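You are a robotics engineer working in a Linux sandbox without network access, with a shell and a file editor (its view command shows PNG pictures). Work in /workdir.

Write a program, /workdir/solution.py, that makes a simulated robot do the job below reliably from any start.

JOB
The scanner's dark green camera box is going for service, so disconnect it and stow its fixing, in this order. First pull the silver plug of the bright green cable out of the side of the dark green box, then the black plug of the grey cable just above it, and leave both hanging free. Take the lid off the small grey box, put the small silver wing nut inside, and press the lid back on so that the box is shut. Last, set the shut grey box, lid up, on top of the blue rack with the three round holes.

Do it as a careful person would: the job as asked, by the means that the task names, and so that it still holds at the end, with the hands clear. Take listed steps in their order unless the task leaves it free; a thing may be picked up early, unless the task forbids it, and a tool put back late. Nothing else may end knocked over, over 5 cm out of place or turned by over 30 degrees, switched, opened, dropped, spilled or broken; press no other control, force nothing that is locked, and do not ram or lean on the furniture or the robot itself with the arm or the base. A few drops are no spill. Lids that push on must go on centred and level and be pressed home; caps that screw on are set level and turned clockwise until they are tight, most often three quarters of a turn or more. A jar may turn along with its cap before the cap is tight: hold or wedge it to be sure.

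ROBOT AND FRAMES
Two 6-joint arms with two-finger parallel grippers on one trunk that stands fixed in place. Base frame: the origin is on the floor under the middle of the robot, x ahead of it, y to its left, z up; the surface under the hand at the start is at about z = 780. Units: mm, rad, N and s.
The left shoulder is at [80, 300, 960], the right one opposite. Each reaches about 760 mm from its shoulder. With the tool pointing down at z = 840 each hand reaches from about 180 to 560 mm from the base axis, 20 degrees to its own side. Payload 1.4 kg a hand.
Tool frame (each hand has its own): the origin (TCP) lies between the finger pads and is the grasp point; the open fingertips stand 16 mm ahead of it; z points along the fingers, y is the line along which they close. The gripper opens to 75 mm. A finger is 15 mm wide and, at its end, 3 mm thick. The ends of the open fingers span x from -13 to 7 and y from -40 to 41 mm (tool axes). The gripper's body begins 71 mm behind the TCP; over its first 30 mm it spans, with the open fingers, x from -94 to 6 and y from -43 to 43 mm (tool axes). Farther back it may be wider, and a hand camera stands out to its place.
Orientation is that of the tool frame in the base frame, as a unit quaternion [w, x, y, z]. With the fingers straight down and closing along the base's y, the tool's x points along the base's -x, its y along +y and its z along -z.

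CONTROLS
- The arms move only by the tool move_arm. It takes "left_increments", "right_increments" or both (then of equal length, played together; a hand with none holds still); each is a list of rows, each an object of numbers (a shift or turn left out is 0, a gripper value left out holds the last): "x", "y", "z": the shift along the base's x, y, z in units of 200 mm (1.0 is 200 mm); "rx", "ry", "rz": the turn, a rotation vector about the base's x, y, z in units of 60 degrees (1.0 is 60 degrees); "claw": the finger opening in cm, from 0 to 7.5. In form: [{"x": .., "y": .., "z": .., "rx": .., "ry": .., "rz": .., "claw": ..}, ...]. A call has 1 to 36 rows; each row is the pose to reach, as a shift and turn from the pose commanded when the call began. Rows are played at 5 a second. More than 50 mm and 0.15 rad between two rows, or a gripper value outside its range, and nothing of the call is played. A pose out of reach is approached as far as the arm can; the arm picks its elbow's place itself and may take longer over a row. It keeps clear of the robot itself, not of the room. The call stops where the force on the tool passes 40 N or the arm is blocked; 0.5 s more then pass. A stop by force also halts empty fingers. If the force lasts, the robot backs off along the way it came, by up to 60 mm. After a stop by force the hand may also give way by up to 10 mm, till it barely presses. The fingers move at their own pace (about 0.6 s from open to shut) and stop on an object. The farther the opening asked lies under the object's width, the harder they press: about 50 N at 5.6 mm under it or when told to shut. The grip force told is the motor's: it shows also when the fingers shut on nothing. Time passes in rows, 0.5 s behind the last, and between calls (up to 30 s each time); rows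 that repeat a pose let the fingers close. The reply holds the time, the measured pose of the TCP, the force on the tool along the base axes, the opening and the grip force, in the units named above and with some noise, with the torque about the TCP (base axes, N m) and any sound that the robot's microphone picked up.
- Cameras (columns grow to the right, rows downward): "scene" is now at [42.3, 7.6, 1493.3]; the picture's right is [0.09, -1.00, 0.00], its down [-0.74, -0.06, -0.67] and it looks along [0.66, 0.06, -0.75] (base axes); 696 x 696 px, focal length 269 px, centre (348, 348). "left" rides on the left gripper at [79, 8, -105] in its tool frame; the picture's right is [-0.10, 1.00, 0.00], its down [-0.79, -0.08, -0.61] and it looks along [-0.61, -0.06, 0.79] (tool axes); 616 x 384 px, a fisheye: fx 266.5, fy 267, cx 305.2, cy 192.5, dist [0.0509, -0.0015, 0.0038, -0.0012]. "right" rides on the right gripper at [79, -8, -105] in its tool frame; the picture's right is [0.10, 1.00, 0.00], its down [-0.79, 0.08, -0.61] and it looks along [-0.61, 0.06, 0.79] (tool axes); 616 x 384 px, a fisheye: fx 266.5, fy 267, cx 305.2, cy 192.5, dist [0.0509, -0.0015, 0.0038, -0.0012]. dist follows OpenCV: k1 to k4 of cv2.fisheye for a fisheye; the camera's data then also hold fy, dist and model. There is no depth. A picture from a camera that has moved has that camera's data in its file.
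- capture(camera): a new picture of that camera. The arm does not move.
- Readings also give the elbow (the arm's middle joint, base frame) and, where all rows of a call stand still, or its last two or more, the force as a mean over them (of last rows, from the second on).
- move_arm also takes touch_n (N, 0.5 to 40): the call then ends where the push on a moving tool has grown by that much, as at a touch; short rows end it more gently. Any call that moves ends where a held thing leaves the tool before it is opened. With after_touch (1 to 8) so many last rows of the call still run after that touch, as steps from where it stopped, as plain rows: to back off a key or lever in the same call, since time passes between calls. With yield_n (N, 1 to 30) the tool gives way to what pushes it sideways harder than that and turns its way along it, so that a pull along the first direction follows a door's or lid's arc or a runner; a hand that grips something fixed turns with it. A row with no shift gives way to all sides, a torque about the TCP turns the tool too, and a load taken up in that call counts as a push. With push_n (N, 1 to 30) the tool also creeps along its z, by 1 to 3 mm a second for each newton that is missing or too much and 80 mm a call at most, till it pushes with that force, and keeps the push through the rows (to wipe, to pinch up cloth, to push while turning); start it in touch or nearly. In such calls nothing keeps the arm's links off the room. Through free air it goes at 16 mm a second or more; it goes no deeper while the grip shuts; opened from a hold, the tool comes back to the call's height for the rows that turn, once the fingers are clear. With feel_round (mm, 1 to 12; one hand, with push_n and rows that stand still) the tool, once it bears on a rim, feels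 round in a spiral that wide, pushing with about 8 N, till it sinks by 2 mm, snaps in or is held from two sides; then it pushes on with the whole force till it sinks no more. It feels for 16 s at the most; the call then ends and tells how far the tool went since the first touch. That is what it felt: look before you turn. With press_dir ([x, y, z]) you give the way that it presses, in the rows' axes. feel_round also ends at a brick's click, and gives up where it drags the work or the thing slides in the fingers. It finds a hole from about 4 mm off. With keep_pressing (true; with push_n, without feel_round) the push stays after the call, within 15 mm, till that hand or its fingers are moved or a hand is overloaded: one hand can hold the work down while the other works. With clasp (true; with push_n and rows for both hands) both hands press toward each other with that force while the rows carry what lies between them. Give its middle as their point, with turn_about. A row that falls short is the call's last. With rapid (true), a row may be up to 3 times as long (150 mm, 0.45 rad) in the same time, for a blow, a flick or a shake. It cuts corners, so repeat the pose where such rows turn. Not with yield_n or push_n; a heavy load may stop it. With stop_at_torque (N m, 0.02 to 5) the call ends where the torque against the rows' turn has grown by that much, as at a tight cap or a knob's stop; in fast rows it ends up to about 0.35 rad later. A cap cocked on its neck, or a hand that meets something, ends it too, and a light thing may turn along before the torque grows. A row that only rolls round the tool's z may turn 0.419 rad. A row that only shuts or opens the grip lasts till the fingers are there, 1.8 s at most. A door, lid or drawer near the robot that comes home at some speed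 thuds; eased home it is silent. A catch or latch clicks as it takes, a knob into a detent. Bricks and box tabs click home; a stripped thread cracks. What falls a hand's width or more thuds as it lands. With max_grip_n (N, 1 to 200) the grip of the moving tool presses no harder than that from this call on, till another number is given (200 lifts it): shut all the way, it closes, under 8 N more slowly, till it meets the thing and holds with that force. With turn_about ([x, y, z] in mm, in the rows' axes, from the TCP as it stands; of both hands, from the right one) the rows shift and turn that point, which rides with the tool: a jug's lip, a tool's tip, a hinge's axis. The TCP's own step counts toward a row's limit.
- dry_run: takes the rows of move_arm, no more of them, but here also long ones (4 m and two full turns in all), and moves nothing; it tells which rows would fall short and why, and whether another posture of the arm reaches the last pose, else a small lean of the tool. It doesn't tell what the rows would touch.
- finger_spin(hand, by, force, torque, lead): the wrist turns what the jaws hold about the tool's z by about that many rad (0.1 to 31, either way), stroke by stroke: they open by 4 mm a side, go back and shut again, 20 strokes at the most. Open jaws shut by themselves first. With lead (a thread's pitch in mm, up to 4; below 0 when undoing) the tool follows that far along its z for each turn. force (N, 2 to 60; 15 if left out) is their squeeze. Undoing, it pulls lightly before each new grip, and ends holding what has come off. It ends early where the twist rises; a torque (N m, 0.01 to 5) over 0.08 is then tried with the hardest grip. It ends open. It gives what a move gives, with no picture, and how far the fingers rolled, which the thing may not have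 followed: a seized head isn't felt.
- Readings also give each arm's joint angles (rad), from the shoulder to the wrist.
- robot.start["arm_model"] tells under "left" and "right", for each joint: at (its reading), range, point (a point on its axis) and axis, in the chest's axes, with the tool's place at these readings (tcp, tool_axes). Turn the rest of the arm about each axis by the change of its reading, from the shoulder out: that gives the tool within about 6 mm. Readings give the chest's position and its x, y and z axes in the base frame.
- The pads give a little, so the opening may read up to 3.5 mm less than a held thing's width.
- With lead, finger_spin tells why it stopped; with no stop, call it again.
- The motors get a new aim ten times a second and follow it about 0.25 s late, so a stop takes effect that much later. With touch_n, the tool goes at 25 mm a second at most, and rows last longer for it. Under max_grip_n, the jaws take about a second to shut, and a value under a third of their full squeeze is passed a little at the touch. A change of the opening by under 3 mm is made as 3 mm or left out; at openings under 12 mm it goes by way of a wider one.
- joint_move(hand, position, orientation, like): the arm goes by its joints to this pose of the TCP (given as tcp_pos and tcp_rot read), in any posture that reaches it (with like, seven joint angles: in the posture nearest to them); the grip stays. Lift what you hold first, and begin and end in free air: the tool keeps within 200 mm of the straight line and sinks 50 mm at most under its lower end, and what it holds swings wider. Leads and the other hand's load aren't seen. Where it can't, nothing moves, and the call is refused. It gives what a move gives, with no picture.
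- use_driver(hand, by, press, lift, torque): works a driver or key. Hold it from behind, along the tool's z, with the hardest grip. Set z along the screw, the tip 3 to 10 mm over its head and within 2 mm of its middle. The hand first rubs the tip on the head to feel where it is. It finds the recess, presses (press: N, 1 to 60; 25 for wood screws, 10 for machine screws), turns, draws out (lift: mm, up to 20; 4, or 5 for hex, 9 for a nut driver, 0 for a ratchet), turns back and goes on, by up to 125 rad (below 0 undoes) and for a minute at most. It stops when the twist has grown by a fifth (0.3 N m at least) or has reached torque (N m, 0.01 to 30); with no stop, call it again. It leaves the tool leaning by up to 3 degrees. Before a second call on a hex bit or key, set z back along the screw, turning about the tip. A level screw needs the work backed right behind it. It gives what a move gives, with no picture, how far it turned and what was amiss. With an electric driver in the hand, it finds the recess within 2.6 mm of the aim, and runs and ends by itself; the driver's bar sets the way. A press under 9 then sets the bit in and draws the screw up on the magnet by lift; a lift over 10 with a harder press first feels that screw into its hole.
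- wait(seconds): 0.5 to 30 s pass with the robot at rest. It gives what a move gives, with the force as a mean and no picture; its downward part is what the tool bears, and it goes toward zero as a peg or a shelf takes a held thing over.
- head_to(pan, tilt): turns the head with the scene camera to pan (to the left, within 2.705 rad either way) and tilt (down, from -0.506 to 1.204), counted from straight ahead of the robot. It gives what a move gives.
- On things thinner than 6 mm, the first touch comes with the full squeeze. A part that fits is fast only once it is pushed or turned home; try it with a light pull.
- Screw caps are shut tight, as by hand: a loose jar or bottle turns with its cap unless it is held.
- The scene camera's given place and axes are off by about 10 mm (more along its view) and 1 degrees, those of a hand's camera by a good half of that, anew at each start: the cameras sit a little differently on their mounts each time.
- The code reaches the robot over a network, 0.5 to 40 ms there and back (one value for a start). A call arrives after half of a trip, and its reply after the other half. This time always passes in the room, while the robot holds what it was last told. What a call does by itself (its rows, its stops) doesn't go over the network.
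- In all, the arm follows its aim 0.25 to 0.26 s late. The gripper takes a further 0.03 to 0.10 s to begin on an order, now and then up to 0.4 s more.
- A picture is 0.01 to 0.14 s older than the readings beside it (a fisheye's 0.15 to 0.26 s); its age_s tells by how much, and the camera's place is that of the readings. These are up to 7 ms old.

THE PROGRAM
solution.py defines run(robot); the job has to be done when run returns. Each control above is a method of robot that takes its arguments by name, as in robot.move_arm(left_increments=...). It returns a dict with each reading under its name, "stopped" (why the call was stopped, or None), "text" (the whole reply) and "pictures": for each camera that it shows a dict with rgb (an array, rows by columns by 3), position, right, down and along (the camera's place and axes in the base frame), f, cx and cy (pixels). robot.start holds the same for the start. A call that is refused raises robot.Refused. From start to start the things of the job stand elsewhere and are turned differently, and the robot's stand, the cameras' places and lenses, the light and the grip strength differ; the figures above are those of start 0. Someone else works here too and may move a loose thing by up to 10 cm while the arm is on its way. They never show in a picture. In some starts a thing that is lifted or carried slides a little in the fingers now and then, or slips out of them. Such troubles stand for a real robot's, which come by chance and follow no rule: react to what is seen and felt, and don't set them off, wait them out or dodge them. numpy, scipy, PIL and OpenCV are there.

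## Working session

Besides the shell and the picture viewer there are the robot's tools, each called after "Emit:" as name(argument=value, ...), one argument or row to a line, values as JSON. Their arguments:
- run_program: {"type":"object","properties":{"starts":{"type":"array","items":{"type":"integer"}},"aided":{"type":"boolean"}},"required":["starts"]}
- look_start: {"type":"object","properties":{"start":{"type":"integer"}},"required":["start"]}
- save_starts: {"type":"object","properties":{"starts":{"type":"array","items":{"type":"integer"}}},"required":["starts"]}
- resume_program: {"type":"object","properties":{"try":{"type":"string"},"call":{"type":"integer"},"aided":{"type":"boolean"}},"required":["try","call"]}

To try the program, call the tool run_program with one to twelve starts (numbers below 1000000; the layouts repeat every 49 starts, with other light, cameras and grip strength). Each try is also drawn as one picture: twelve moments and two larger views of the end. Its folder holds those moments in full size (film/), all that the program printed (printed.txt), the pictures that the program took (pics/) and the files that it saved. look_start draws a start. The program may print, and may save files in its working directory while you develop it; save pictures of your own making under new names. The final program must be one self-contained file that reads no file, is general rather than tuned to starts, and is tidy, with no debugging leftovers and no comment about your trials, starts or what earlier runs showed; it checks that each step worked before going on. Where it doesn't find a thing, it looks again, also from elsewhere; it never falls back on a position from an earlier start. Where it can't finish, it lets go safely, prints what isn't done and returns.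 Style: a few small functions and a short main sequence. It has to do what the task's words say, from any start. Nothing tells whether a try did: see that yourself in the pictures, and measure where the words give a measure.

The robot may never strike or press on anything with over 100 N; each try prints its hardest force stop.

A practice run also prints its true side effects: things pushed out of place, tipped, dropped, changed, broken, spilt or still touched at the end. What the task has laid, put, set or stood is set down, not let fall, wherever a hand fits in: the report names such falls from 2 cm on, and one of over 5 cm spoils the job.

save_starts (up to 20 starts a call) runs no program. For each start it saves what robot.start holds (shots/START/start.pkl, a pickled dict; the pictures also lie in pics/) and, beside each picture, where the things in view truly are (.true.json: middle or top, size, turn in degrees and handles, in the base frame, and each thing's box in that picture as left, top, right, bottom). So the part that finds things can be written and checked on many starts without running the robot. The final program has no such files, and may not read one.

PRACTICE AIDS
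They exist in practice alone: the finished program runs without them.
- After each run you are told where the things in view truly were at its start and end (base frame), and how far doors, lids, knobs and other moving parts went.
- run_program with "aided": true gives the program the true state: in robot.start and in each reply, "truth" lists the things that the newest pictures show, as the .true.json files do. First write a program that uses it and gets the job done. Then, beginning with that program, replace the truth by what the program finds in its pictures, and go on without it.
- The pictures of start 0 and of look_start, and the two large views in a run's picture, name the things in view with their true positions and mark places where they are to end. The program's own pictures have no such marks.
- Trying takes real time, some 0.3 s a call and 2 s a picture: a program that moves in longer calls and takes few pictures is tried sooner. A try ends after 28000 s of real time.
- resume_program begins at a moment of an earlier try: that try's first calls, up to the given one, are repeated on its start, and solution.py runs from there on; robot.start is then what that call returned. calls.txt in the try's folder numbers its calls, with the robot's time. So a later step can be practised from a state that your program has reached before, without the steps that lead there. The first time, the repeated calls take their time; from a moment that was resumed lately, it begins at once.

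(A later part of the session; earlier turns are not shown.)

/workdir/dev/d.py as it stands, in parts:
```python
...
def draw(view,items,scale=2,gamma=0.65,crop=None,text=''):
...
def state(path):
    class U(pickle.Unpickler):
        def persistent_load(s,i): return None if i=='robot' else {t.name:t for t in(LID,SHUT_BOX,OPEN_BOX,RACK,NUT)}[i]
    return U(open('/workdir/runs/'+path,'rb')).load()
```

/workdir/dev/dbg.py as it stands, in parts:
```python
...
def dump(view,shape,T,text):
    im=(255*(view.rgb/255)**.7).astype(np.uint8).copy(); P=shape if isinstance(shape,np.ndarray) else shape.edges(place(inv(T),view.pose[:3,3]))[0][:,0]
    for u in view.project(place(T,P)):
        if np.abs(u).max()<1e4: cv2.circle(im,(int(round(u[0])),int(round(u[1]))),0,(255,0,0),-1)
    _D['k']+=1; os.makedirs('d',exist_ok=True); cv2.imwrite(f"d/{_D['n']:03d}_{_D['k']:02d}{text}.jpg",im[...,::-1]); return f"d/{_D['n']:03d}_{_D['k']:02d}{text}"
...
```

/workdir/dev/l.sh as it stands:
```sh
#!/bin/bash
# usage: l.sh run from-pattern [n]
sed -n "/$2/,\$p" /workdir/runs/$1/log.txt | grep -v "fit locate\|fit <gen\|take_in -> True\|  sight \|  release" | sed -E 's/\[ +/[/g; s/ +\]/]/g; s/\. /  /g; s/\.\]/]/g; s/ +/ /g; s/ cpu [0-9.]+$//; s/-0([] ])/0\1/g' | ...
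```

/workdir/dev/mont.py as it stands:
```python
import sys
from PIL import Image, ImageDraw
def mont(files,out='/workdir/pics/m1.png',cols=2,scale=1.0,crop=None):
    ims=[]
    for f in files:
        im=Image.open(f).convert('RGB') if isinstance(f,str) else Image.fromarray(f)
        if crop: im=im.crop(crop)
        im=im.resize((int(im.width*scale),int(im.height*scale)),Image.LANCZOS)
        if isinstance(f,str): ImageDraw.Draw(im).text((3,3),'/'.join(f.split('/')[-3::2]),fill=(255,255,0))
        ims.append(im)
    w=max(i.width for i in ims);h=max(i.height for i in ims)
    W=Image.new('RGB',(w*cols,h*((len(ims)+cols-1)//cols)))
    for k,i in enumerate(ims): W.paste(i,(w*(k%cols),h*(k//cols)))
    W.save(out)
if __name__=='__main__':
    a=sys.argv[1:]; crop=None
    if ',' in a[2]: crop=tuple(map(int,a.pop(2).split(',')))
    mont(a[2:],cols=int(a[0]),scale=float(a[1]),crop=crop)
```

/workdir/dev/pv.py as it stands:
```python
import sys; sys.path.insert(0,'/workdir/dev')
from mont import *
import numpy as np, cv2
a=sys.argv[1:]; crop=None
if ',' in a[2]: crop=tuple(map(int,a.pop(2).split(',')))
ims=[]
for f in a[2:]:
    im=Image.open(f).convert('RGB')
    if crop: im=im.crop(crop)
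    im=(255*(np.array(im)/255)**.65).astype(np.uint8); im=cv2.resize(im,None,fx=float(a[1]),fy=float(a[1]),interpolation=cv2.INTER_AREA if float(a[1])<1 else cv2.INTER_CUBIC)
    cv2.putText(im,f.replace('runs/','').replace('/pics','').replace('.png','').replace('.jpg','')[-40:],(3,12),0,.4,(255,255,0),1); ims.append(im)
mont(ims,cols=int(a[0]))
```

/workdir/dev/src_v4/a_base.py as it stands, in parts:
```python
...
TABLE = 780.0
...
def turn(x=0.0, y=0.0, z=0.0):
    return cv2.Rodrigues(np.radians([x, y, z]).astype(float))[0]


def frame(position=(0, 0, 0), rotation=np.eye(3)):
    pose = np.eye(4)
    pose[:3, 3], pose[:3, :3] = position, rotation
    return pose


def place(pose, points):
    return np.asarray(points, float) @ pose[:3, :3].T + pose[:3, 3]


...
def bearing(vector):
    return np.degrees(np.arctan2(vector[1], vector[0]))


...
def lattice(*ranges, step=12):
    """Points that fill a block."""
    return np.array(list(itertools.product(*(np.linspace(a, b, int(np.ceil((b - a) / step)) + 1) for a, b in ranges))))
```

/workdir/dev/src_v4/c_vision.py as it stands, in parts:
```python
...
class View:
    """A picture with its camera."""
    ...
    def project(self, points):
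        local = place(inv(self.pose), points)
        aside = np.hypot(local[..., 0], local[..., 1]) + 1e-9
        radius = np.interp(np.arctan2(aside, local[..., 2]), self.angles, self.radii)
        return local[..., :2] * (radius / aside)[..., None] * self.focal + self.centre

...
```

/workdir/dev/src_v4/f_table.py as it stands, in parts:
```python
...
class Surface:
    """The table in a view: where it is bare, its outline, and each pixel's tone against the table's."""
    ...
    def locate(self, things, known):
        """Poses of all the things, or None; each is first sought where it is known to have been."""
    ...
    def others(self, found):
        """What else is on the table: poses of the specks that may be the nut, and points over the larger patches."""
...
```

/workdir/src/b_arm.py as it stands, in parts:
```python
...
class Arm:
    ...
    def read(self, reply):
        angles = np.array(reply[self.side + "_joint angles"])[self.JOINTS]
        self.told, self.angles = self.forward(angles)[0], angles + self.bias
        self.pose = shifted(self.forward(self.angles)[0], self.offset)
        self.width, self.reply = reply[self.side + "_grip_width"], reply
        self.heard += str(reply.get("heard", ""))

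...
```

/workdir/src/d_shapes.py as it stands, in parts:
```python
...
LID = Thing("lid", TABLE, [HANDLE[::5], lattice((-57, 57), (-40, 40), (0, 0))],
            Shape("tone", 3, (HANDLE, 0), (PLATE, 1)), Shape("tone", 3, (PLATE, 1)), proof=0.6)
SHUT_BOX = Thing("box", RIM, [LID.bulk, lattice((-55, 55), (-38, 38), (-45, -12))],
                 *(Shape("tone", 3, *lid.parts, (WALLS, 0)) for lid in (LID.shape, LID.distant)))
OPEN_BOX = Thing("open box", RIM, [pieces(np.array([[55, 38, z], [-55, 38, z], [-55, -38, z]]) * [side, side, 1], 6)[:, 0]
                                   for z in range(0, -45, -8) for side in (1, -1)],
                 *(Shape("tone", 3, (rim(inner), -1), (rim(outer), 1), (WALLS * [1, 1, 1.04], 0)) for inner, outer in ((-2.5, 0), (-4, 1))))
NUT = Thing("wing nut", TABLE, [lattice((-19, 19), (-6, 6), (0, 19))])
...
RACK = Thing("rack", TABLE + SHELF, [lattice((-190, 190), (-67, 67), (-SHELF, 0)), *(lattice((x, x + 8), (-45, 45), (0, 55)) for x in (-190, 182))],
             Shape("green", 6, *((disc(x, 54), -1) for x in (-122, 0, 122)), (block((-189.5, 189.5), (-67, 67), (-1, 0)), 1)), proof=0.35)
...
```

Emit:
run_program(
  starts=[5,9,0,1,8,11,15,17,19,20],
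  aided=true,
)

```text
start 5: the program ran to its end; ended at 554 s after 361 calls; force stops 0; side effects: none; picture: runs/053_start5/film.png
truly, at the start (base frame, mm): data plug middle [700.0, 276.0, 1226.0], turned -120.0 degrees; trigger plug middle [709.0, 281.0, 1268.0], turned -120.0 degrees; parts box middle [550.0, 0.0, 802.0], turned -90.0 degrees; blue component rack middle [831.0, -197.0, 830.0], turned 125.0 degrees; parts box lid middle [550.0, 450.0, 835.0], turned -90.0 degrees; parts box middle [550.0, 450.0, 802.0], turned -90.0 degrees; parts box lid middle [550.0, 0.0, 835.0], turned -90.0 degrees
truly, at the end (base frame, mm): data plug middle [702.0, 295.0, 1178.0], turned -129.0 degrees; trigger plug middle [706.0, 288.0, 1241.0], turned -124.0 degrees; parts box middle [771.0, -159.0, 848.0], turned -75.0 degrees; wing nut middle [772.0, -161.0, 840.0], turned -168.0 degrees; blue component rack middle [831.0, -197.0, 830.0], turned 124.0 degrees
truly, parts that move: camera box data socket slides from 0 (shut) to 0 (open) mm: -0 at the start, -0 to -0 on the way, 0 at the end; camera box trigger socket slides from 0 (shut) to 0 (open) mm: 0 at the start, 0 to 0 on the way, 0 at the end
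Could not put the wing nut in the box: the wing nut is not where it was seen
Could not set the box on the rack: it is out of reach
The job is done.

start 9: the program ran to its end; ended at 403 s after 293 calls; force stops 0; side effects: none; picture: runs/053_start9/film.png
truly, at the start (base frame, mm): data plug middle [550.0, 226.0, 1226.0], turned -120.0 degrees; trigger plug middle [559.0, 231.0, 1268.0], turned -120.0 degrees; parts box middle [439.0, -50.0, 802.0], turned -90.0 degrees; wing nut middle [432.0, 56.0, 790.0], turned 63.0 degrees; blue component rack middle [739.0, -214.0, 830.0], turned -92.0 degrees; parts box lid middle [439.0, 400.0, 835.0], turned -90.0 degrees; parts box middle [439.0, 400.0, 802.0], turned -90.0 degrees; parts box lid middle [439.0, -50.0, 835.0], turned -90.0 degrees; black scanner lead middle [662.0, 447.0, 937.0]; black link cable middle [607.0, 389.0, 1161.0]; spray can button middle [555.0, 615.0, 927.0], slid to -0.0 (shut 0.0, open 4.0); matting spray can middle [555.0, 615.0, 848.0], turned -90.0 degrees; green data cable middle [554.0, 291.0, 1241.0]; camera box data socket middle [579.0, 209.0, 1226.0], slid to -0.0 (shut 0.0, open 0.0); grey trigger cable middle [554.0, 282.0, 1270.0]; camera box trigger socket middle [587.0, 215.0, 1268.0], slid to 0.0 (shut 0.0, open 0.0)
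truly, at the end (base frame, mm): data plug middle [553.0, 245.0, 1178.0], turned -128.0 degrees; trigger plug middle [556.0, 237.0, 1241.0], turned -124.0 degrees; parts box middle [742.0, -274.0, 848.0], turned -81.0 degrees; blue component rack middle [739.0, -214.0, 830.0], turned -92.0 degrees; sponge middle [410.0, 780.0, 796.0]; parts box lid middle [439.0, 400.0, 835.0], turned -90.0 degrees; parts box middle [439.0, 400.0, 802.0], turned -90.0 degrees
truly, parts that move: spray can button slides from 0 (shut) to 4 (open) mm: -0 at the start, -0 to -0 on the way, -0 at the end; camera box data socket slides from 0 (shut) to 0 (open) mm: -0 at the start, -0 to -0 on the way, 0 at the end; camera box trigger socket slides from 0 (shut) to 0 (open) mm: 0 at the start, 0 to 0 on the way, 0 at the end; turning ring rack turns from 0 (shut) to 180 (open) degrees: -0 at the start, -0 to -0 on the way, -0 at the end
Could not take the lid off the box: a move ended early: stopped in row 4 (right hand): the held thing left the tool; the commanded pose is now the measured one
The job is done.

start 0: the program ran to its end; ended at 694 s after 365 calls; force stops 0; side effects: none; picture: runs/053_start0/film.png
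truly, at the start (base frame, mm): data plug middle [650.0, 276.0, 1226.0], turned -120.0 degrees; trigger plug middle [659.0, 281.0, 1268.0], turned -120.0 degrees; parts box middle [460.0, -152.0, 802.0], turned -90.0 degrees; wing nut middle [542.0, -19.0, 790.0], turned 50.0 degrees; blue component rack middle [733.0, -178.0, 830.0], turned 160.0 degrees; parts box lid middle [460.0, 298.0, 835.0], turned -90.0 degrees; parts box middle [460.0, 298.0, 802.0], turned -90.0 degrees; parts box lid middle [460.0, -152.0, 835.0], turned -90.0 degrees; black scanner lead middle [762.0, 497.0, 937.0]; black link cable middle [707.0, 439.0, 1161.0]; green data cable middle [654.0, 341.0, 1241.0]; camera box data socket middle [679.0, 259.0, 1226.0], slid to -0.0 (shut 0.0, open 0.0)
truly, at the end (base frame, mm): data plug middle [653.0, 295.0, 1178.0], turned -128.0 degrees; trigger plug middle [656.0, 286.0, 1243.0], turned -125.0 degrees; parts box middle [421.0, 6.0, 802.0], turned -27.0 degrees; wing nut middle [510.0, 67.0, 785.0], turned 8.0 degrees; blue component rack middle [733.0, -178.0, 830.0], turned 160.0 degrees
truly, parts that move: camera box data socket slides from 0 (shut) to 0 (open) mm: -0 at the start, -0 to -0 on the way, 0 at the end; camera box trigger socket slides from 0 (shut) to 0 (open) mm: 0 at the start, 0 to 0 on the way, 0 at the end
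Could not put the wing nut in the box: the wing nut is not to be seen
Could not put the wing nut in the box: the fingers missed the wing nut
Could not put the wing nut in the box: the wing nut is not to be seen
Could not put the wing nut in the box: the wing nut is not to be seen
Could not put the wing nut in the box: the wing nut is not to be seen
Not done: put the wing nut in the box; press the lid on; set the box on the rack

start 1: the program ran to its end; ended at 374 s after 283 calls; force stops 0; side effects: none; picture: runs/053_start1/film.png
truly, at the start (base frame, mm): data plug middle [600.0, 226.0, 1226.0], turned -120.0 degrees; trigger plug middle [609.0, 231.0, 1268.0], turned -120.0 degrees; parts box middle [348.0, -50.0, 802.0], turned -90.0 degrees; wing nut middle [393.0, 142.0, 790.0], turned -44.0 degrees; blue component rack middle [591.0, -80.0, 830.0], turned 110.0 degrees; parts box lid middle [348.0, 400.0, 835.0], turned -90.0 degrees; parts box middle [348.0, 400.0, 802.0], turned -90.0 degrees; parts box lid middle [348.0, -50.0, 835.0], turned -90.0 degrees; black scanner lead middle [712.0, 447.0, 937.0]; spray can button middle [605.0, 615.0, 927.0], slid to -0.0 (shut 0.0, open 4.0); matting spray can middle [605.0, 615.0, 848.0], turned -90.0 degrees; black link cable middle [657.0, 389.0, 1161.0]; green data cable middle [604.0, 291.0, 1241.0]; camera box data socket middle [629.0, 209.0, 1226.0], slid to -0.0 (shut 0.0, open 0.0); grey trigger cable middle [604.0, 282.0, 1270.0]
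truly, at the end (base frame, mm): data plug middle [602.0, 245.0, 1178.0], turned -129.0 degrees; trigger plug middle [606.0, 236.0, 1242.0], turned -125.0 degrees; parts box middle [579.0, -22.0, 848.0], turned -49.0 degrees; blue component rack middle [591.0, -80.0, 830.0], turned 110.0 degrees; parts box lid middle [348.0, 400.0, 835.0], turned -90.0 degrees; parts box middle [348.0, 400.0, 802.0], turned -90.0 degrees; gauge block middle [370.0, 770.0, 794.0], turned -85.0 degrees; gauge block middle [370.0, 835.0, 791.0], turned -89.0 degrees; gauge block tray middle [370.0, 835.0, 784.0], turned -90.0 degrees
truly, parts that move: spray can button slides from 0 (shut) to 4 (open) mm: -0 at the start, -0 to -0 on the way, -0 at the end; camera box data socket slides from 0 (shut) to 0 (open) mm: -0 at the start, -0 to -0 on the way, 0 at the end; camera box trigger socket slides from 0 (shut) to 0 (open) mm: 0 at the start, 0 to 0 on the way, 0 at the end
The job is done.

start 8: the program ran to its end; ended at 359 s after 253 calls; force stops 0; side effects: none; picture: runs/053_start8/film.png
truly, at the start (base frame, mm): data plug middle [650.0, 176.0, 1226.0], turned -120.0 degrees; trigger plug middle [659.0, 181.0, 1268.0], turned -120.0 degrees; parts box middle [460.0, -247.0, 802.0], turned -90.0 degrees; wing nut middle [594.0, -49.0, 790.0], turned -77.0 degrees; blue component rack middle [714.0, -304.0, 830.0], turned -58.0 degrees; parts box lid middle [460.0, -247.0, 835.0], turned -90.0 degrees; parts box lid middle [460.0, 203.0, 835.0], turned -90.0 degrees; parts box middle [460.0, 203.0, 802.0], turned -90.0 degrees; matting spray can middle [655.0, 565.0, 848.0], turned -90.0 degrees; spray can button middle [655.0, 565.0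, 927.0], slid to -0.0 (shut 0.0, open 4.0); black scanner lead middle [762.0, 397.0, 937.0]; black link cable middle [707.0, 339.0, 1161.0]; gauge block middle [420.0, 720.0, 794.0], turned -85.0 degrees; green data cable middle [654.0, 241.0, 1241.0]
truly, at the end (base frame, mm): data plug middle [652.0, 195.0, 1178.0], turned -129.0 degrees; trigger plug middle [656.0, 188.0, 1241.0], turned -124.0 degrees; parts box middle [682.0, -252.0, 848.0], turned -88.0 degrees; wing nut middle [679.0, -256.0, 840.0], turned -155.0 degrees; blue component rack middle [714.0, -304.0, 830.0], turned -58.0 degrees; gauge block middle [420.0, 720.0, 794.0], turned -85.0 degrees; gauge block middle [420.0, 785.0, 791.0], turned -89.0 degrees; gauge block tray middle [420.0, 785.0, 784.0], turned -90.0 degrees
truly, parts that move: spray can button slides from 0 (shut) to 4 (open) mm: -0 at the start, -0 to -0 on the way, -0 at the end; camera box data socket slides from 0 (shut) to 0 (open) mm: -0 at the start, -0 to -0 on the way, 0 at the end; camera box trigger socket slides from 0 (shut) to 0 (open) mm: 0 at the start, 0 to 0 on the way, 0 at the end
The job is done.

start 11: the program ran to its end; ended at 378 s after 233 calls; force stops 0; side effects: none; picture: runs/053_start11/film.png
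truly, at the start (base frame, mm): data plug middle [650.0, 276.0, 1226.0], turned -120.0 degrees; trigger plug middle [659.0, 281.0, 1268.0], turned -120.0 degrees; parts box middle [460.0, 81.0, 802.0], turned -90.0 degrees; wing nut middle [558.0, 258.0, 790.0], turned -45.0 degrees; blue component rack middle [743.0, -9.0, 830.0], turned 135.0 degrees; parts box lid middle [460.0, 81.0, 835.0], turned -90.0 degrees; parts box lid middle [460.0, 531.0, 835.0], turned -90.0 degrees; parts box middle [460.0, 531.0, 802.0], turned -90.0 degrees; black scanner lead middle [762.0, 497.0, 937.0]; black link cable middle [707.0, 439.0, 1161.0]; green data cable middle [654.0, 341.0, 1241.0]; camera box data socket middle [679.0, 259.0, 1226.0], slid to -0.0 (shut 0.0, open 0.0); spray can button middle [655.0, 665.0, 927.0], slid to -0.0 (shut 0.0, open 4.0)
truly, at the end (base frame, mm): data plug middle [652.0, 295.0, 1178.0], turned -129.0 degrees; trigger plug middle [656.0, 286.0, 1242.0], turned -125.0 degrees; parts box middle [431.0, -138.0, 802.0], turned -47.0 degrees; wing nut middle [642.0, 310.0, 790.0], turned -49.0 degrees; blue component rack middle [743.0, -9.0, 830.0], turned 135.0 degrees; parts box lid middle [460.0, 531.0, 835.0], turned -90.0 degrees
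truly, parts that move: camera box data socket slides from 0 (shut) to 0 (open) mm: -0 at the start, -0 to -0 on the way, 0 at the end; spray can button slides from 0 (shut) to 4 (open) mm: -0 at the start, -0 to -0 on the way, -0 at the end; camera box trigger socket slides from 0 (shut) to 0 (open) mm: 0 at the start, 0 to 0 on the way, 0 at the end
Could not put the wing nut in the box: the wing nut is not where it was seen
Could not put the wing nut in the box: the wing nut is not to be seen
Could not put the wing nut in the box: the wing nut is not to be seen
Could not put the wing nut in the box: the wing nut is not to be seen
Could not put the wing nut in the box: the wing nut is not to be seen
Not done: put the wing nut in the box; press the lid on; set the box on the rack

start 15: the program ran to its end; ended at 581 s after 400 calls; force stops 0; side effects: none; picture: runs/053_start15/film.png
truly, at the start (base frame, mm): data plug middle [650.0, 176.0, 1226.0], turned -120.0 degrees; trigger plug middle [659.0, 181.0, 1268.0], turned -120.0 degrees; parts box middle [383.0, -100.0, 802.0], turned -90.0 degrees; wing nut middle [385.0, 89.0, 790.0], turned 133.0 degrees; blue component rack middle [652.0, -109.0, 830.0], turned 144.0 degrees; parts box lid middle [383.0, 350.0, 835.0], turned -90.0 degrees; parts box middle [383.0, 350.0, 802.0], turned -90.0 degrees; parts box lid middle [383.0, -100.0, 835.0], turned -90.0 degrees; matting spray can middle [655.0, 565.0, 848.0], turned -90.0 degrees; spray can button middle [655.0, 565.0, 927.0], slid to -0.0 (shut 0.0, open 4.0); black scanner lead middle [762.0, 397.0, 937.0]; black link cable middle [707.0, 339.0, 1161.0]; gauge block middle [420.0, 720.0, 794.0], turned -85.0 degrees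; green data cable middle [654.0, 241.0, 1241.0]
truly, at the end (base frame, mm): data plug middle [653.0, 195.0, 1178.0], turned -128.0 degrees; trigger plug middle [652.0, 187.0, 1238.0], turned -130.0 degrees; parts box middle [575.0, 269.0, 802.0], turned -132.0 degrees; blue component rack middle [652.0, -109.0, 830.0], turned 144.0 degrees; parts box lid middle [383.0, 350.0, 835.0], turned -90.0 degrees; gauge block middle [420.0, 720.0, 794.0], turned -85.0 degrees; parts box middle [383.0, 350.0, 802.0], turned -90.0 degrees; gauge block middle [420.0, 785.0, 791.0], turned -89.0 degrees; gauge block tray middle [420.0, 785.0, 784.0], turned -90.0 degrees
truly, parts that move: spray can button slides from 0 (shut) to 4 (open) mm: -0 at the start, -0 to -0 on the way, -0 at the end; camera box data socket slides from 0 (shut) to 0 (open) mm: -0 at the start, -0 to -0 on the way, 0 at the end; camera box trigger socket slides from 0 (shut) to 0 (open) mm: 0 at the start, 0 to 0 on the way, 0 at the end; calibrate key slides from 0 (shut) to 3 (open) mm: -0 at the start, -0 to -0 on the way, -0 at the end; bench scale tare button slides from 0 (shut) to 2 (open) mm: -0 at the start, -0 to -0 on the way, -0 at the end
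Could not set the box on the rack: the rack is not where it was seen
Could not set the box on the rack: the rack is not where it was seen
Could not set the box on the rack: the rack is not where it was seen
Could not set the box on the rack: the rack is not where it was seen
Could not set the box on the rack: the rack is not where it was seen
Not done: set the box on the rack

start 17: the program ran to its end; ended at 584 s after 404 calls; force stops 0; side effects: none; picture: runs/053_start17/film.png
truly, at the start (base frame, mm): data plug middle [650.0, 176.0, 1226.0], turned -120.0 degrees; trigger plug middle [659.0, 181.0, 1268.0], turned -120.0 degrees; parts box middle [499.0, -100.0, 802.0], turned -90.0 degrees; wing nut middle [458.0, 69.0, 790.0], turned 92.0 degrees; blue component rack middle [656.0, -324.0, 830.0], turned -16.0 degrees; parts box lid middle [499.0, 350.0, 835.0], turned -90.0 degrees; parts box middle [499.0, 350.0, 802.0], turned -90.0 degrees; parts box lid middle [499.0, -100.0, 835.0], turned -90.0 degrees; spray can button middle [655.0, 565.0, 927.0], slid to -0.0 (shut 0.0, open 4.0); matting spray can middle [655.0, 565.0, 848.0], turned -90.0 degrees; black scanner lead middle [762.0, 397.0, 937.0]; black link cable middle [707.0, 339.0, 1161.0]; gauge block middle [420.0, 720.0, 794.0], turned -85.0 degrees; green data cable middle [654.0, 241.0, 1241.0]
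truly, at the end (base frame, mm): data plug middle [653.0, 195.0, 1178.0], turned -128.0 degrees; trigger plug middle [657.0, 188.0, 1239.0], turned -124.0 degrees; parts box middle [446.0, -49.0, 802.0], turned -41.0 degrees; wing nut middle [448.0, -47.0, 794.0], turned 52.0 degrees; blue component rack middle [656.0, -324.0, 830.0], turned -16.0 degrees; gauge block middle [420.0, 720.0, 794.0], turned -85.0 degrees; gauge block middle [420.0, 785.0, 791.0], turned -89.0 degrees; gauge block tray middle [420.0, 785.0, 784.0], turned -90.0 degrees
truly, parts that move: spray can button slides from 0 (shut) to 4 (open) mm: -0 at the start, -0 to -0 on the way, -0 at the end; camera box data socket slides from 0 (shut) to 0 (open) mm: -0 at the start, -0 to -0 on the way, 0 at the end; camera box trigger socket slides from 0 (shut) to 0 (open) mm: 0 at the start, 0 to 0 on the way, 0 at the end
Could not set the box on the rack: the rack is not where it was seen
Could not set the box on the rack: the rack is not where it was seen
Could not set the box on the rack: the rack is not where it was seen
Could not set the box on the rack: the rack is not where it was seen
Could not set the box on the rack: the rack is not where it was seen
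Not done: set the box on the rack

start 19: the program ran to its end; ended at 348 s after 260 calls; force stops 0; side effects: none; picture: runs/053_start19/film.png
truly, at the start (base frame, mm): data plug middle [650.0, 176.0, 1226.0], turned -120.0 degrees; trigger plug middle [659.0, 181.0, 1268.0], turned -120.0 degrees; parts box middle [408.0, -100.0, 802.0], turned -90.0 degrees; wing nut middle [498.0, 12.0, 790.0], turned 23.0 degrees; blue component rack middle [741.0, -227.0, 830.0], turned -12.0 degrees; parts box lid middle [408.0, 350.0, 835.0], turned -90.0 degrees; parts box middle [408.0, 350.0, 802.0], turned -90.0 degrees; parts box lid middle [408.0, -100.0, 835.0], turned -90.0 degrees; spray can button middle [655.0, 565.0, 927.0], slid to -0.0 (shut 0.0, open 4.0); matting spray can middle [655.0, 565.0, 848.0], turned -90.0 degrees; black scanner lead middle [762.0, 397.0, 937.0]; black link cable middle [707.0, 339.0, 1161.0]; gauge block middle [420.0, 720.0, 794.0], turned -85.0 degrees; green data cable middle [654.0, 241.0, 1241.0]
truly, at the end (base frame, mm): data plug middle [653.0, 195.0, 1178.0], turned -128.0 degrees; trigger plug middle [652.0, 188.0, 1237.0], turned -130.0 degrees; parts box middle [681.0, -215.0, 848.0], turned -143.0 degrees; blue component rack middle [741.0, -227.0, 830.0], turned -12.0 degrees; parts box lid middle [408.0, 350.0, 835.0], turned -90.0 degrees; gauge block middle [420.0, 720.0, 794.0], turned -85.0 degrees; parts box middle [408.0, 350.0, 802.0], turned -90.0 degrees
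truly, parts that move: spray can button slides from 0 (shut) to 4 (open) mm: -0 at the start, -0 to -0 on the way, -0 at the end; camera box data socket slides from 0 (shut) to 0 (open) mm: -0 at the start, -0 to -0 on the way, 0 at the end; camera box trigger socket slides from 0 (shut) to 0 (open) mm: 0 at the start, 0 to 0 on the way, 0 at the end; bench scale tare button slides from 0 (shut) to 2 (open) mm: -0 at the start, -0 to -0 on the way, -0 at the end
The job is done.

start 20: the program ran to its end; ended at 587 s after 427 calls; force stops 0; side effects: none; picture: runs/053_start20/film.png
truly, at the start (base frame, mm): data plug middle [650.0, 226.0, 1226.0], turned -120.0 degrees; trigger plug middle [659.0, 231.0, 1268.0], turned -120.0 degrees; parts box middle [460.0, -183.0, 802.0], turned -90.0 degrees; wing nut middle [383.0, -77.0, 790.0], turned -152.0 degrees; blue component rack middle [580.0, -332.0, 830.0], turned -3.0 degrees; parts box lid middle [460.0, 267.0, 835.0], turned -90.0 degrees; parts box middle [460.0, 267.0, 802.0], turned -90.0 degrees; parts box lid middle [460.0, -183.0, 835.0], turned -90.0 degrees; black scanner lead middle [762.0, 447.0, 937.0]; spray can button middle [655.0, 615.0, 927.0], slid to -0.0 (shut 0.0, open 4.0); matting spray can middle [655.0, 615.0, 848.0], turned -90.0 degrees; black link cable middle [707.0, 389.0, 1161.0]; green data cable middle [654.0, 291.0, 1241.0]; camera box data socket middle [679.0, 209.0, 1226.0], slid to -0.0 (shut 0.0, open 0.0)
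truly, at the end (base frame, mm): data plug middle [652.0, 245.0, 1178.0], turned -129.0 degrees; trigger plug middle [656.0, 237.0, 1241.0], turned -124.0 degrees; parts box middle [465.0, -1.0, 802.0], turned -40.0 degrees; wing nut middle [467.0, -1.0, 794.0], turned -144.0 degrees; blue component rack middle [580.0, -332.0, 830.0], turned -3.0 degrees; gauge block middle [420.0, 770.0, 794.0], turned -85.0 degrees
truly, parts that move: spray can button slides from 0 (shut) to 4 (open) mm: -0 at the start, -0 to -0 on the way, -0 at the end; camera box data socket slides from 0 (shut) to 0 (open) mm: -0 at the start, -0 to -0 on the way, 0 at the end; camera box trigger socket slides from 0 (shut) to 0 (open) mm: 0 at the start, 0 to 0 on the way, 0 at the end
Could not set the box on the rack: the rack is not where it was seen
Could not set the box on the rack: the rack is not where it was seen
Could not set the box on the rack: the rack is not where it was seen
Could not set the box on the rack: the rack is not where it was seen
Could not set the box on the rack: the rack is not where it was seen
Not done: set the box on the rack
```

```bash
cd /workdir; grep -H "fit sight rack" runs/053*/log.txt | sed -E 's/runs.053_//; s/.log.txt//; s/ +/ /g' | cut -c1-110; rm -f pics/m1.png; python3 dev/pv.py 2 1 $(for s in 15 17 20 19 5 9; do for f in runs/053_start$s/d/*rack.jpg; do python3 -c "
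from PIL import Image
print('$f' if Image.open('$f').size[0]==616 else '',end=' ')"; done | awk '{print $1}'; done)
```

```text
start1:[266 348s] fit sight rack q=0.58 [ 4.4 5.6 -1.4] [2.8 0.5 1.8] at [600. -78. 825.] 111
start15:[227 316s] fit sight rack q=0.05 [4.5 6. 2.8] [-0.4 -0.4 -0.2] at [ 672. -106. 829.] 143
start15:[267 378s] fit sight rack q=0.04 [0.8 1.1 2.8] [ 0.9 0.6 -0.5] at [ 669. -110. 829.] 143
start15:[305 435s] fit sight rack q=0.07 [-0.1 1.1 4.5] [ 0.8 -0.5 0.1] at [ 668. -110. 831.] 143
start15:[343 495s] fit sight rack q=0.05 [0.5 0.6 2.1] [ 0.1 -0.3 0.1] at [ 668. -111. 828.] 143
start15:[384 555s] fit sight rack q=0.08 [1.2 4.9 5.2] [ 0.1 -0.1 -0.3] at [ 669. -106. 831.] 143
start17:[233 328s] fit sight rack q=0.25 [-7.9 -0.8 -2.1] [-1.6 -1.2 -0.6] at [ 669. -331. 824.] 164
start17:[274 389s] fit sight rack q=0.27 [-4.1 -5.2 -1.4] [-1. -2. -1.] at [ 674. -336. 825.] 163
start17:[310 444s] fit sight rack q=0.25 [-8.8 -1.8 -3.9] [-2.7 -0.1 -1.1] at [ 669. -332. 822.] 163
start17:[351 504s] fit sight rack q=0.24 [-8.8 0.1 -3.6] [-2. -0.3 -0.3] at [ 669. -330. 822.] 164
start17:[388 561s] fit sight rack q=0.21 [-8.5 0.7 -2. ] [-4.1 -0. -0.8] at [ 670. -330. 824.] 164
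start19:[243 323s] fit sight rack q=0.51 [ 5.7 7. -6.4] [ 0.1 -0.4 -0.8] at [ 734. -213. 820.] 167
start20:[243 334s] fit sight rack q=0.31 [ 12.8 -13.7 -4.9] [ 0.4 0.1 -0.8] at [ 577. -331. 821.] 176
start20:[285 392s] fit sight rack q=0.32 [10.7 -7.8 -5.3] [-0.7 0.7 -0.2] at [ 574. -325. 821.] 176
start20:[325 448s] fit sight rack q=0.31 [10.9 -8.1 -4.4] [-0.7 0.3 -0.2] at [ 575. -325. 822.] 176
start20:[369 506s] fit sight rack q=0.31 [11.5 -8.2 -4.9] [-0.1 0.6 -0.2] at [ 575. -325. 821.] 176
start20:[412 565s] fit sight rack q=0.34 [10.9 -7.4 -6.3] [-1.6 0.9 -0.3] at [ 575. -324. 820.] 176
start5:[340 526s] fit sight rack q=0.63 [7.3 5.4 1.3] [0.4 0.9 0.6] at [ 827. -194. 827.] 124
start8:[234 332s] fit sight rack q=0.67 [2.9 1.2 2.3] [-0.9 0.2 -0.2] at [ 734. -315. 828.] 122
start9:[275 379s] fit sight rack q=0.57 [2.7 1.8 3.5] [-0.4 1. -1.2] at [ 740. -217. 829.] 86
```

View /workdir/pics/m1.png

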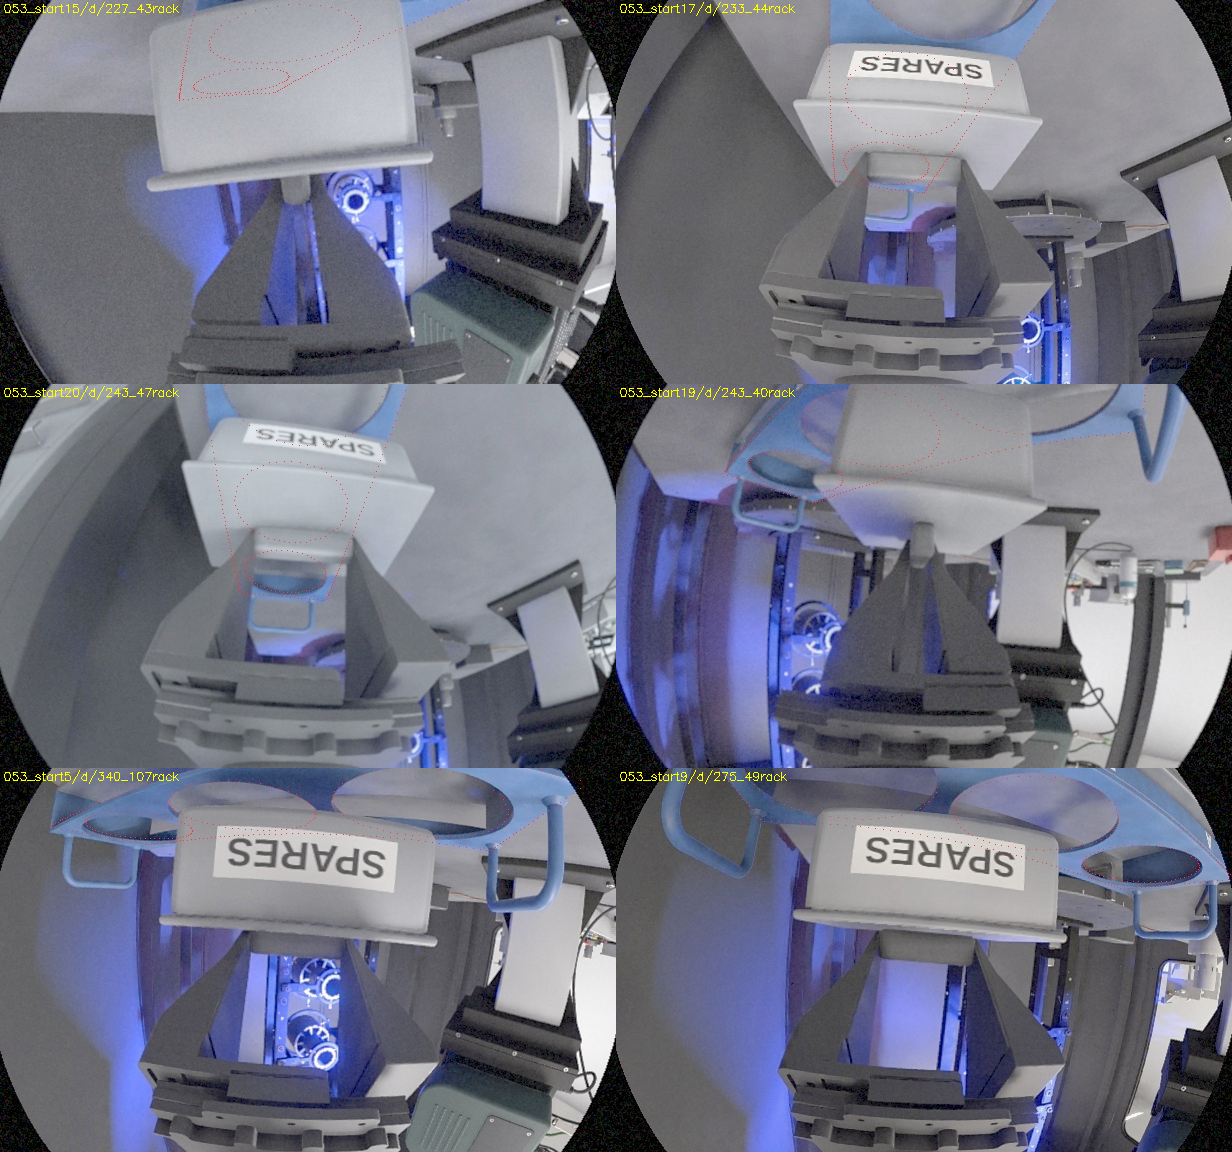

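```bash
cd /workdir && for s in 0 11; do echo == $s; grep cheapest runs/053_start$s/log.txt | head -2 | cut -c1-120; dev/l.sh 053_start$s "STEP put" 90 | grep -v "fit sight\|glint\|let go" | cut -c1-140 | head -26; done;  dev/l.sh 053_start5 "STEP put" 14 | grep -v "fit sight\|glint"
```

```text
== 0
[42 63s]   cheapest -> (right, 270, 20, [450. -25. 825.] [  0.    0.  -39.8]) cpu 2.5
[89 133s]   cheapest -> [450. 100. 780.] [  0.    0.  -14.6] 
[99 147s] STEP put the wing nut in the box
[111 164s] TRUE lid [440, 115, 790] -12.0 0
[132 225s] nut s=0.10 [-18 13 0] at [475 -88 780] 160
[134 230s] FAILED Failed('the wing nut is not to be seen') ['stow_nut', '<genexpr>', 'carry_nut', 'seek_nut']
[134 230s] STEP put the wing nut in the box
[160 286s] nut s=0.59 [-3 -20 0] at [515 -16 780] 140
[160 286s] cheapest 45 -> ([7.5 -2 16.2] [180 40 -15], [400 -125 780] [0 0 180]) 
[166 292s] nut s=0.64 [9 4 0] at [524 -12 780] 116
[176 302s] FAILED Failed('the fingers missed the wing nut') ['stow_nut', '<genexpr>', 'carry_nut', 'close_on']
[183 313s] STEP put the wing nut in the box
[186 316s] TRUE box [421, 6, 802] -27.0 0 | nut [510, 67, 785] 8.0 114
[198 330s] nut s=0.14 [-29 14 0] at [495 64 780] 140
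[215 352s] nut s=0.17 [-4 7 0] at [518 56 780] 72
[235 402s] nut s=0.21 [2 2 0] at [512 60 780] 68
[243 419s] FAILED Failed('the wing nut is not to be seen') ['stow_nut', '<genexpr>', 'carry_nut', 'seek_nut']
[243 419s] STEP put the wing nut in the box
[259 462s] nut s=0.16 [-9 8 0] at [517 59 780] 68
[276 484s] nut s=0.19 [-27 12 0] at [495 61 780] 144
[296 534s] nut s=0.17 [-25 10 0] at [487 64 780] 140
[304 551s] FAILED Failed('the wing nut is not to be seen') ['stow_nut', '<genexpr>', 'carry_nut', 'seek_nut']
[304 551s] STEP put the wing nut in the box
[319 591s] nut s=0.19 [-7 8 0] at [518 59 780] 68
[336 612s] nut s=0.17 [-2 9 0] at [520 58 780] 52
[356 663s] nut s=0.12 [-22 4 0] at [492 61 780] 144
[364 679s] take_in -> False
[364 679s] FAILED Failed('the wing nut is not to be seen') ['stow_nut', '<genexpr>', 'carry_nut', 'seek_nut']
== 11
[40 61s]   cheapest -> (right, 270, 40, [ 450. -125.  825.] [  0.    0.  -47.5]) cpu 2.6
[87 131s]   cheapest -> [ 675. -275.  780.] [  0.    0.  -88.6] 
[99 146s] STEP put the wing nut in the box
[112 164s] TRUE lid [650, -284, 790] -89.0 0
[118 171s] TRUE box [460, 531, 802] -90.0 0
[118 171s] nut s=0.58 [0 -3 0] at [583 271 780] 136
[118 171s] cheapest 45 -> ([4.9 1.3 17.9] [180 25 15], [450 25 780] [0 0 135]) 
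[123 176s] TRUE nut [642, 310, 790] -49.0 0
[123 176s] nut s=0.01 [4 19 0] at [587 290 780] 160
[123 176s] FAILED Failed('the wing nut is not where it was seen') ['stow_nut', '<genexpr>', 'carry_nut']
[131 187s] STEP put the wing nut in the box
[143 201s] take_in -> False
[149 218s] FAILED Failed('the wing nut is not to be seen') ['stow_nut', '<genexpr>', 'carry_nut', 'seek_nut']
[149 218s] STEP put the wing nut in the box
[161 239s] take_in -> False
[180 277s] nut s=0.05 [15 17 0] at [714 -73 780] 108
[182 282s] FAILED Failed('the wing nut is not to be seen') ['stow_nut', '<genexpr>', 'carry_nut', 'seek_nut']
[182 282s] STEP put the wing nut in the box
[194 297s] take_in -> False
[200 314s] FAILED Failed('the wing nut is not to be seen') ['stow_nut', '<genexpr>', 'carry_nut', 'seek_nut']
[200 314s] STEP put the wing nut in the box
[212 335s] take_in -> False
[230 373s] nut s=0.05 [3 36 0] at [692 -53 780] 116
[232 378s] FAILED Failed('the wing nut is not to be seen') ['stow_nut', '<genexpr>', 'carry_nut', 'seek_nut']
[233 378s] END
[104 155s] STEP put the wing nut in the box
[116 184s] TRUE nut [631, 70, 790] -169.0 0 | lid [679, -271, 790] -57.0 0
[121 190s] TRUE lid [550, 450, 835] -90.0 0 | box [550, 450, 802] -90.0 0
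[121 190s] nut s=0.19 [-7 17 0] at [628 84 780] 12
[138 224s] nut s=0.35 [-6 9 0] at [629 73 780] 12
[138 224s] cheapest 45 -> ([-6.7 3.9 16.2] [180 40 150], [475 0 780] [0 0 0]) 
[143 229s] nut s=0.68 [-1 1 0] at [628 74 780] 8
[150 236s] close_on left wing nut [4.5 0 17.4] [-157.2 -33.8 143] (1, 42) -> | now [622 75.4 798.5] [-179.9 40.4 161.9] w 1.9 
[158 246s] set_down left [475 0 780] [0 0 0] -> | now [471 2 797.5] [-179.9 40.7 150] w 1.9 
[168 260s] TRUE nut [487, -6, 790] 149.0 0
```

```bash
cd /workdir && cat > /tmp/a.py <<'E'
import pickle
exec(open('/workdir/dev/d.py').read())
ims=[]
for f,crop in (('053_start0/d/102',(230,200,530,400)),('053_start0/d/186',(230,200,530,400)),('053_start11/d/134',(150,180,450,380))):
    import os
    n=int(f[-3:])
    while not os.path.exists(f'/workdir/runs/{f[:-3]}{n}.pic'): n+=1
    v=View(pickle.load(open(f'/workdir/runs/{f[:-3]}{n}.pic','rb'))); ims.append(draw(v,[],2,crop=crop,text=f))
for f in ('053_start0/d/160','053_start0/d/166','053_start0/d/235'):
    ims.append(cv2.imread(glob.glob(f'/workdir/runs/{f}_*nut.jpg')[0])[...,::-1][:300,:600])
from PIL import Image
W=Image.new('RGB',(1200,1100))
for im,p in zip(ims,((0,0),(600,0),(0,400),(600,400),(0,800),(600,800))): W.paste(Image.fromarray(np.ascontiguousarray(im)),p)
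W.save('/workdir/pics/m1.png')
E
rm -f pics/m1.png; python3 /tmp/a.py
```

```text
(no output)
```

View /workdir/pics/m1.png

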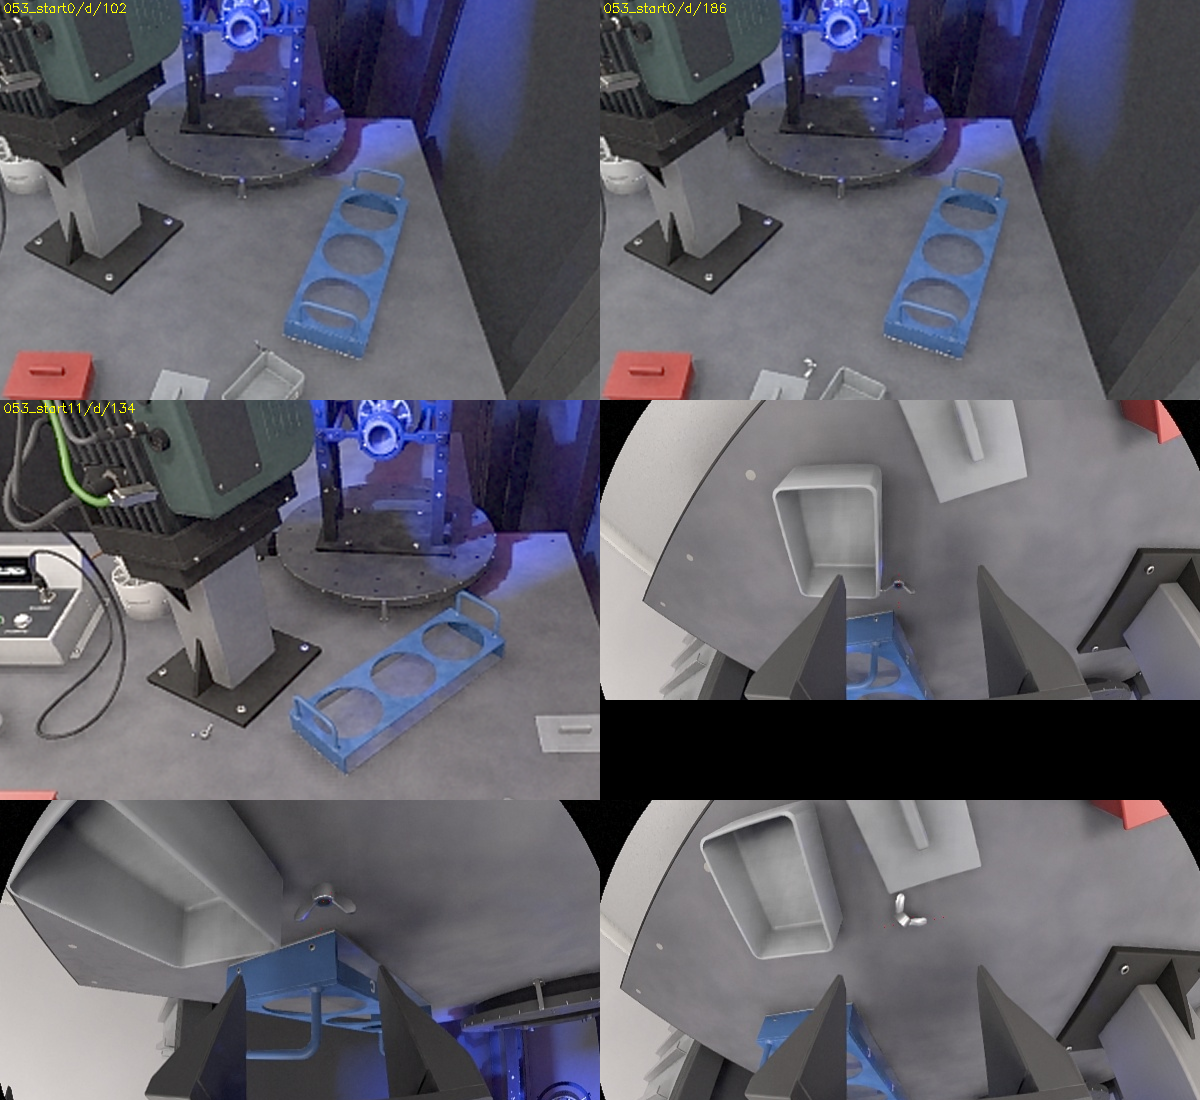

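```bash
cd /workdir && cat > dev/heads.py <<'E'
import pickle,os
exec(open('/workdir/dev/d.py').read())
from multiprocessing import Pool
def job(d):
    out=[]; seen=set(); known={}
    st=sorted(glob.glob(d+'/state_*.pkl'),key=lambda f:int(f.split('_')[-1][:-4]))
    if len(st)<2: return out
    try: sc=state(st[1][14:])[1]['scanner']
    except Exception as e: return out
    seeds=place(frame(sc[:3,3]*[1,1,0],turn(z=bearing(sc[:3,0])+30)),lattice((-280,-100),(-350,0),(TABLE,TABLE)))
    for f in sorted(glob.glob(d+'/d/*.pic'))[:-1]:
        if os.path.getsize(f)<1e6: continue
        p=pickle.load(open(f,'rb')); T=p['truth'] or []
        n=[t for t in T if t['name']=='wing nut' and 780<t['centre'][2]<792]; rk=[t for t in T if 'component rack' in t['name']]
        if not n or not rk: continue
        key=tuple(tuple(np.round(t['centre'])) for t in T if t['name'] in('wing nut','parts box'))
        if key in seen: continue
        seen.add(key); su=Surface(View(p),seeds)
        found=(len(seen)>1 and su.locate((RACK,LID,OPEN_BOX),known)) or su.locate((RACK,SHUT_BOX),known)
        if found:
            known=found; out.append(dict(f=f,seeds=seeds,scanner=sc,found={k.name:v for k,v in found.items()},nut=np.array(n[0]['centre'])+[*(found[RACK][:2,3]-rk[0]['centre'][:2]),0]))
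    return out
if __name__=='__main__':
    old=pickle.load(open('/workdir/dev/heads.pkl','rb')) if os.path.exists('/workdir/dev/heads.pkl') else []
    R=old+sum(Pool(2).map(job,sorted(glob.glob('/workdir/runs/'+sys.argv[1]))),[])
    pickle.dump(R,open('/workdir/dev/heads.pkl','wb')); print(len(R))
E
time python3 dev/heads.py "0[345]*"
```

```text
75
real	3m42.873s
user	6m59.647s
sys	0m5.588s
```

```bash
cd /workdir && cat > /tmp/a.py <<'E'
import pickle
exec(open('/workdir/dev/d.py').read())
from PIL import Image
TH={t.name:t for t in(LID,SHUT_BOX,OPEN_BOX,RACK,NUT)}
R=pickle.load(open('/workdir/dev/heads.pkl','rb')); W=Image.new('RGB',(1248,96*6)); o=[]
for i,r in enumerate(R):
    v=View(pickle.load(open(r['f'],'rb'))); su=Surface(v,r['seeds']); found={TH[k]:p for k,p in r['found'].items()}
    su.hidden=lambda b:[]
    sp,cl=su.others(found); d=[norm(s[:2,3]-r['nut'][:2]) for s in sp]; k=next((j for j,x in enumerate(d) if x<35),-1)
    u=v.project(r['nut']).round().astype(int); im=np.ascontiguousarray(cv2.resize((255*(v.rgb[u[1]-16:u[1]+16,u[0]-16:u[0]+16]/255)**.7).astype(np.uint8),(96,96),interpolation=cv2.INTER_CUBIC))
    cv2.putText(im,f'{i}:{k}/{len(sp)}',(1,10),0,.35,(255,255,0) if k>=0 else (255,0,0),1); W.paste(Image.fromarray(im),(i%13*96,i//13*96))
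W.save('/workdir/pics/m1.png')
E
rm -f pics/m1.png; python3 /tmp/a.py
```

```text
(no output)
```

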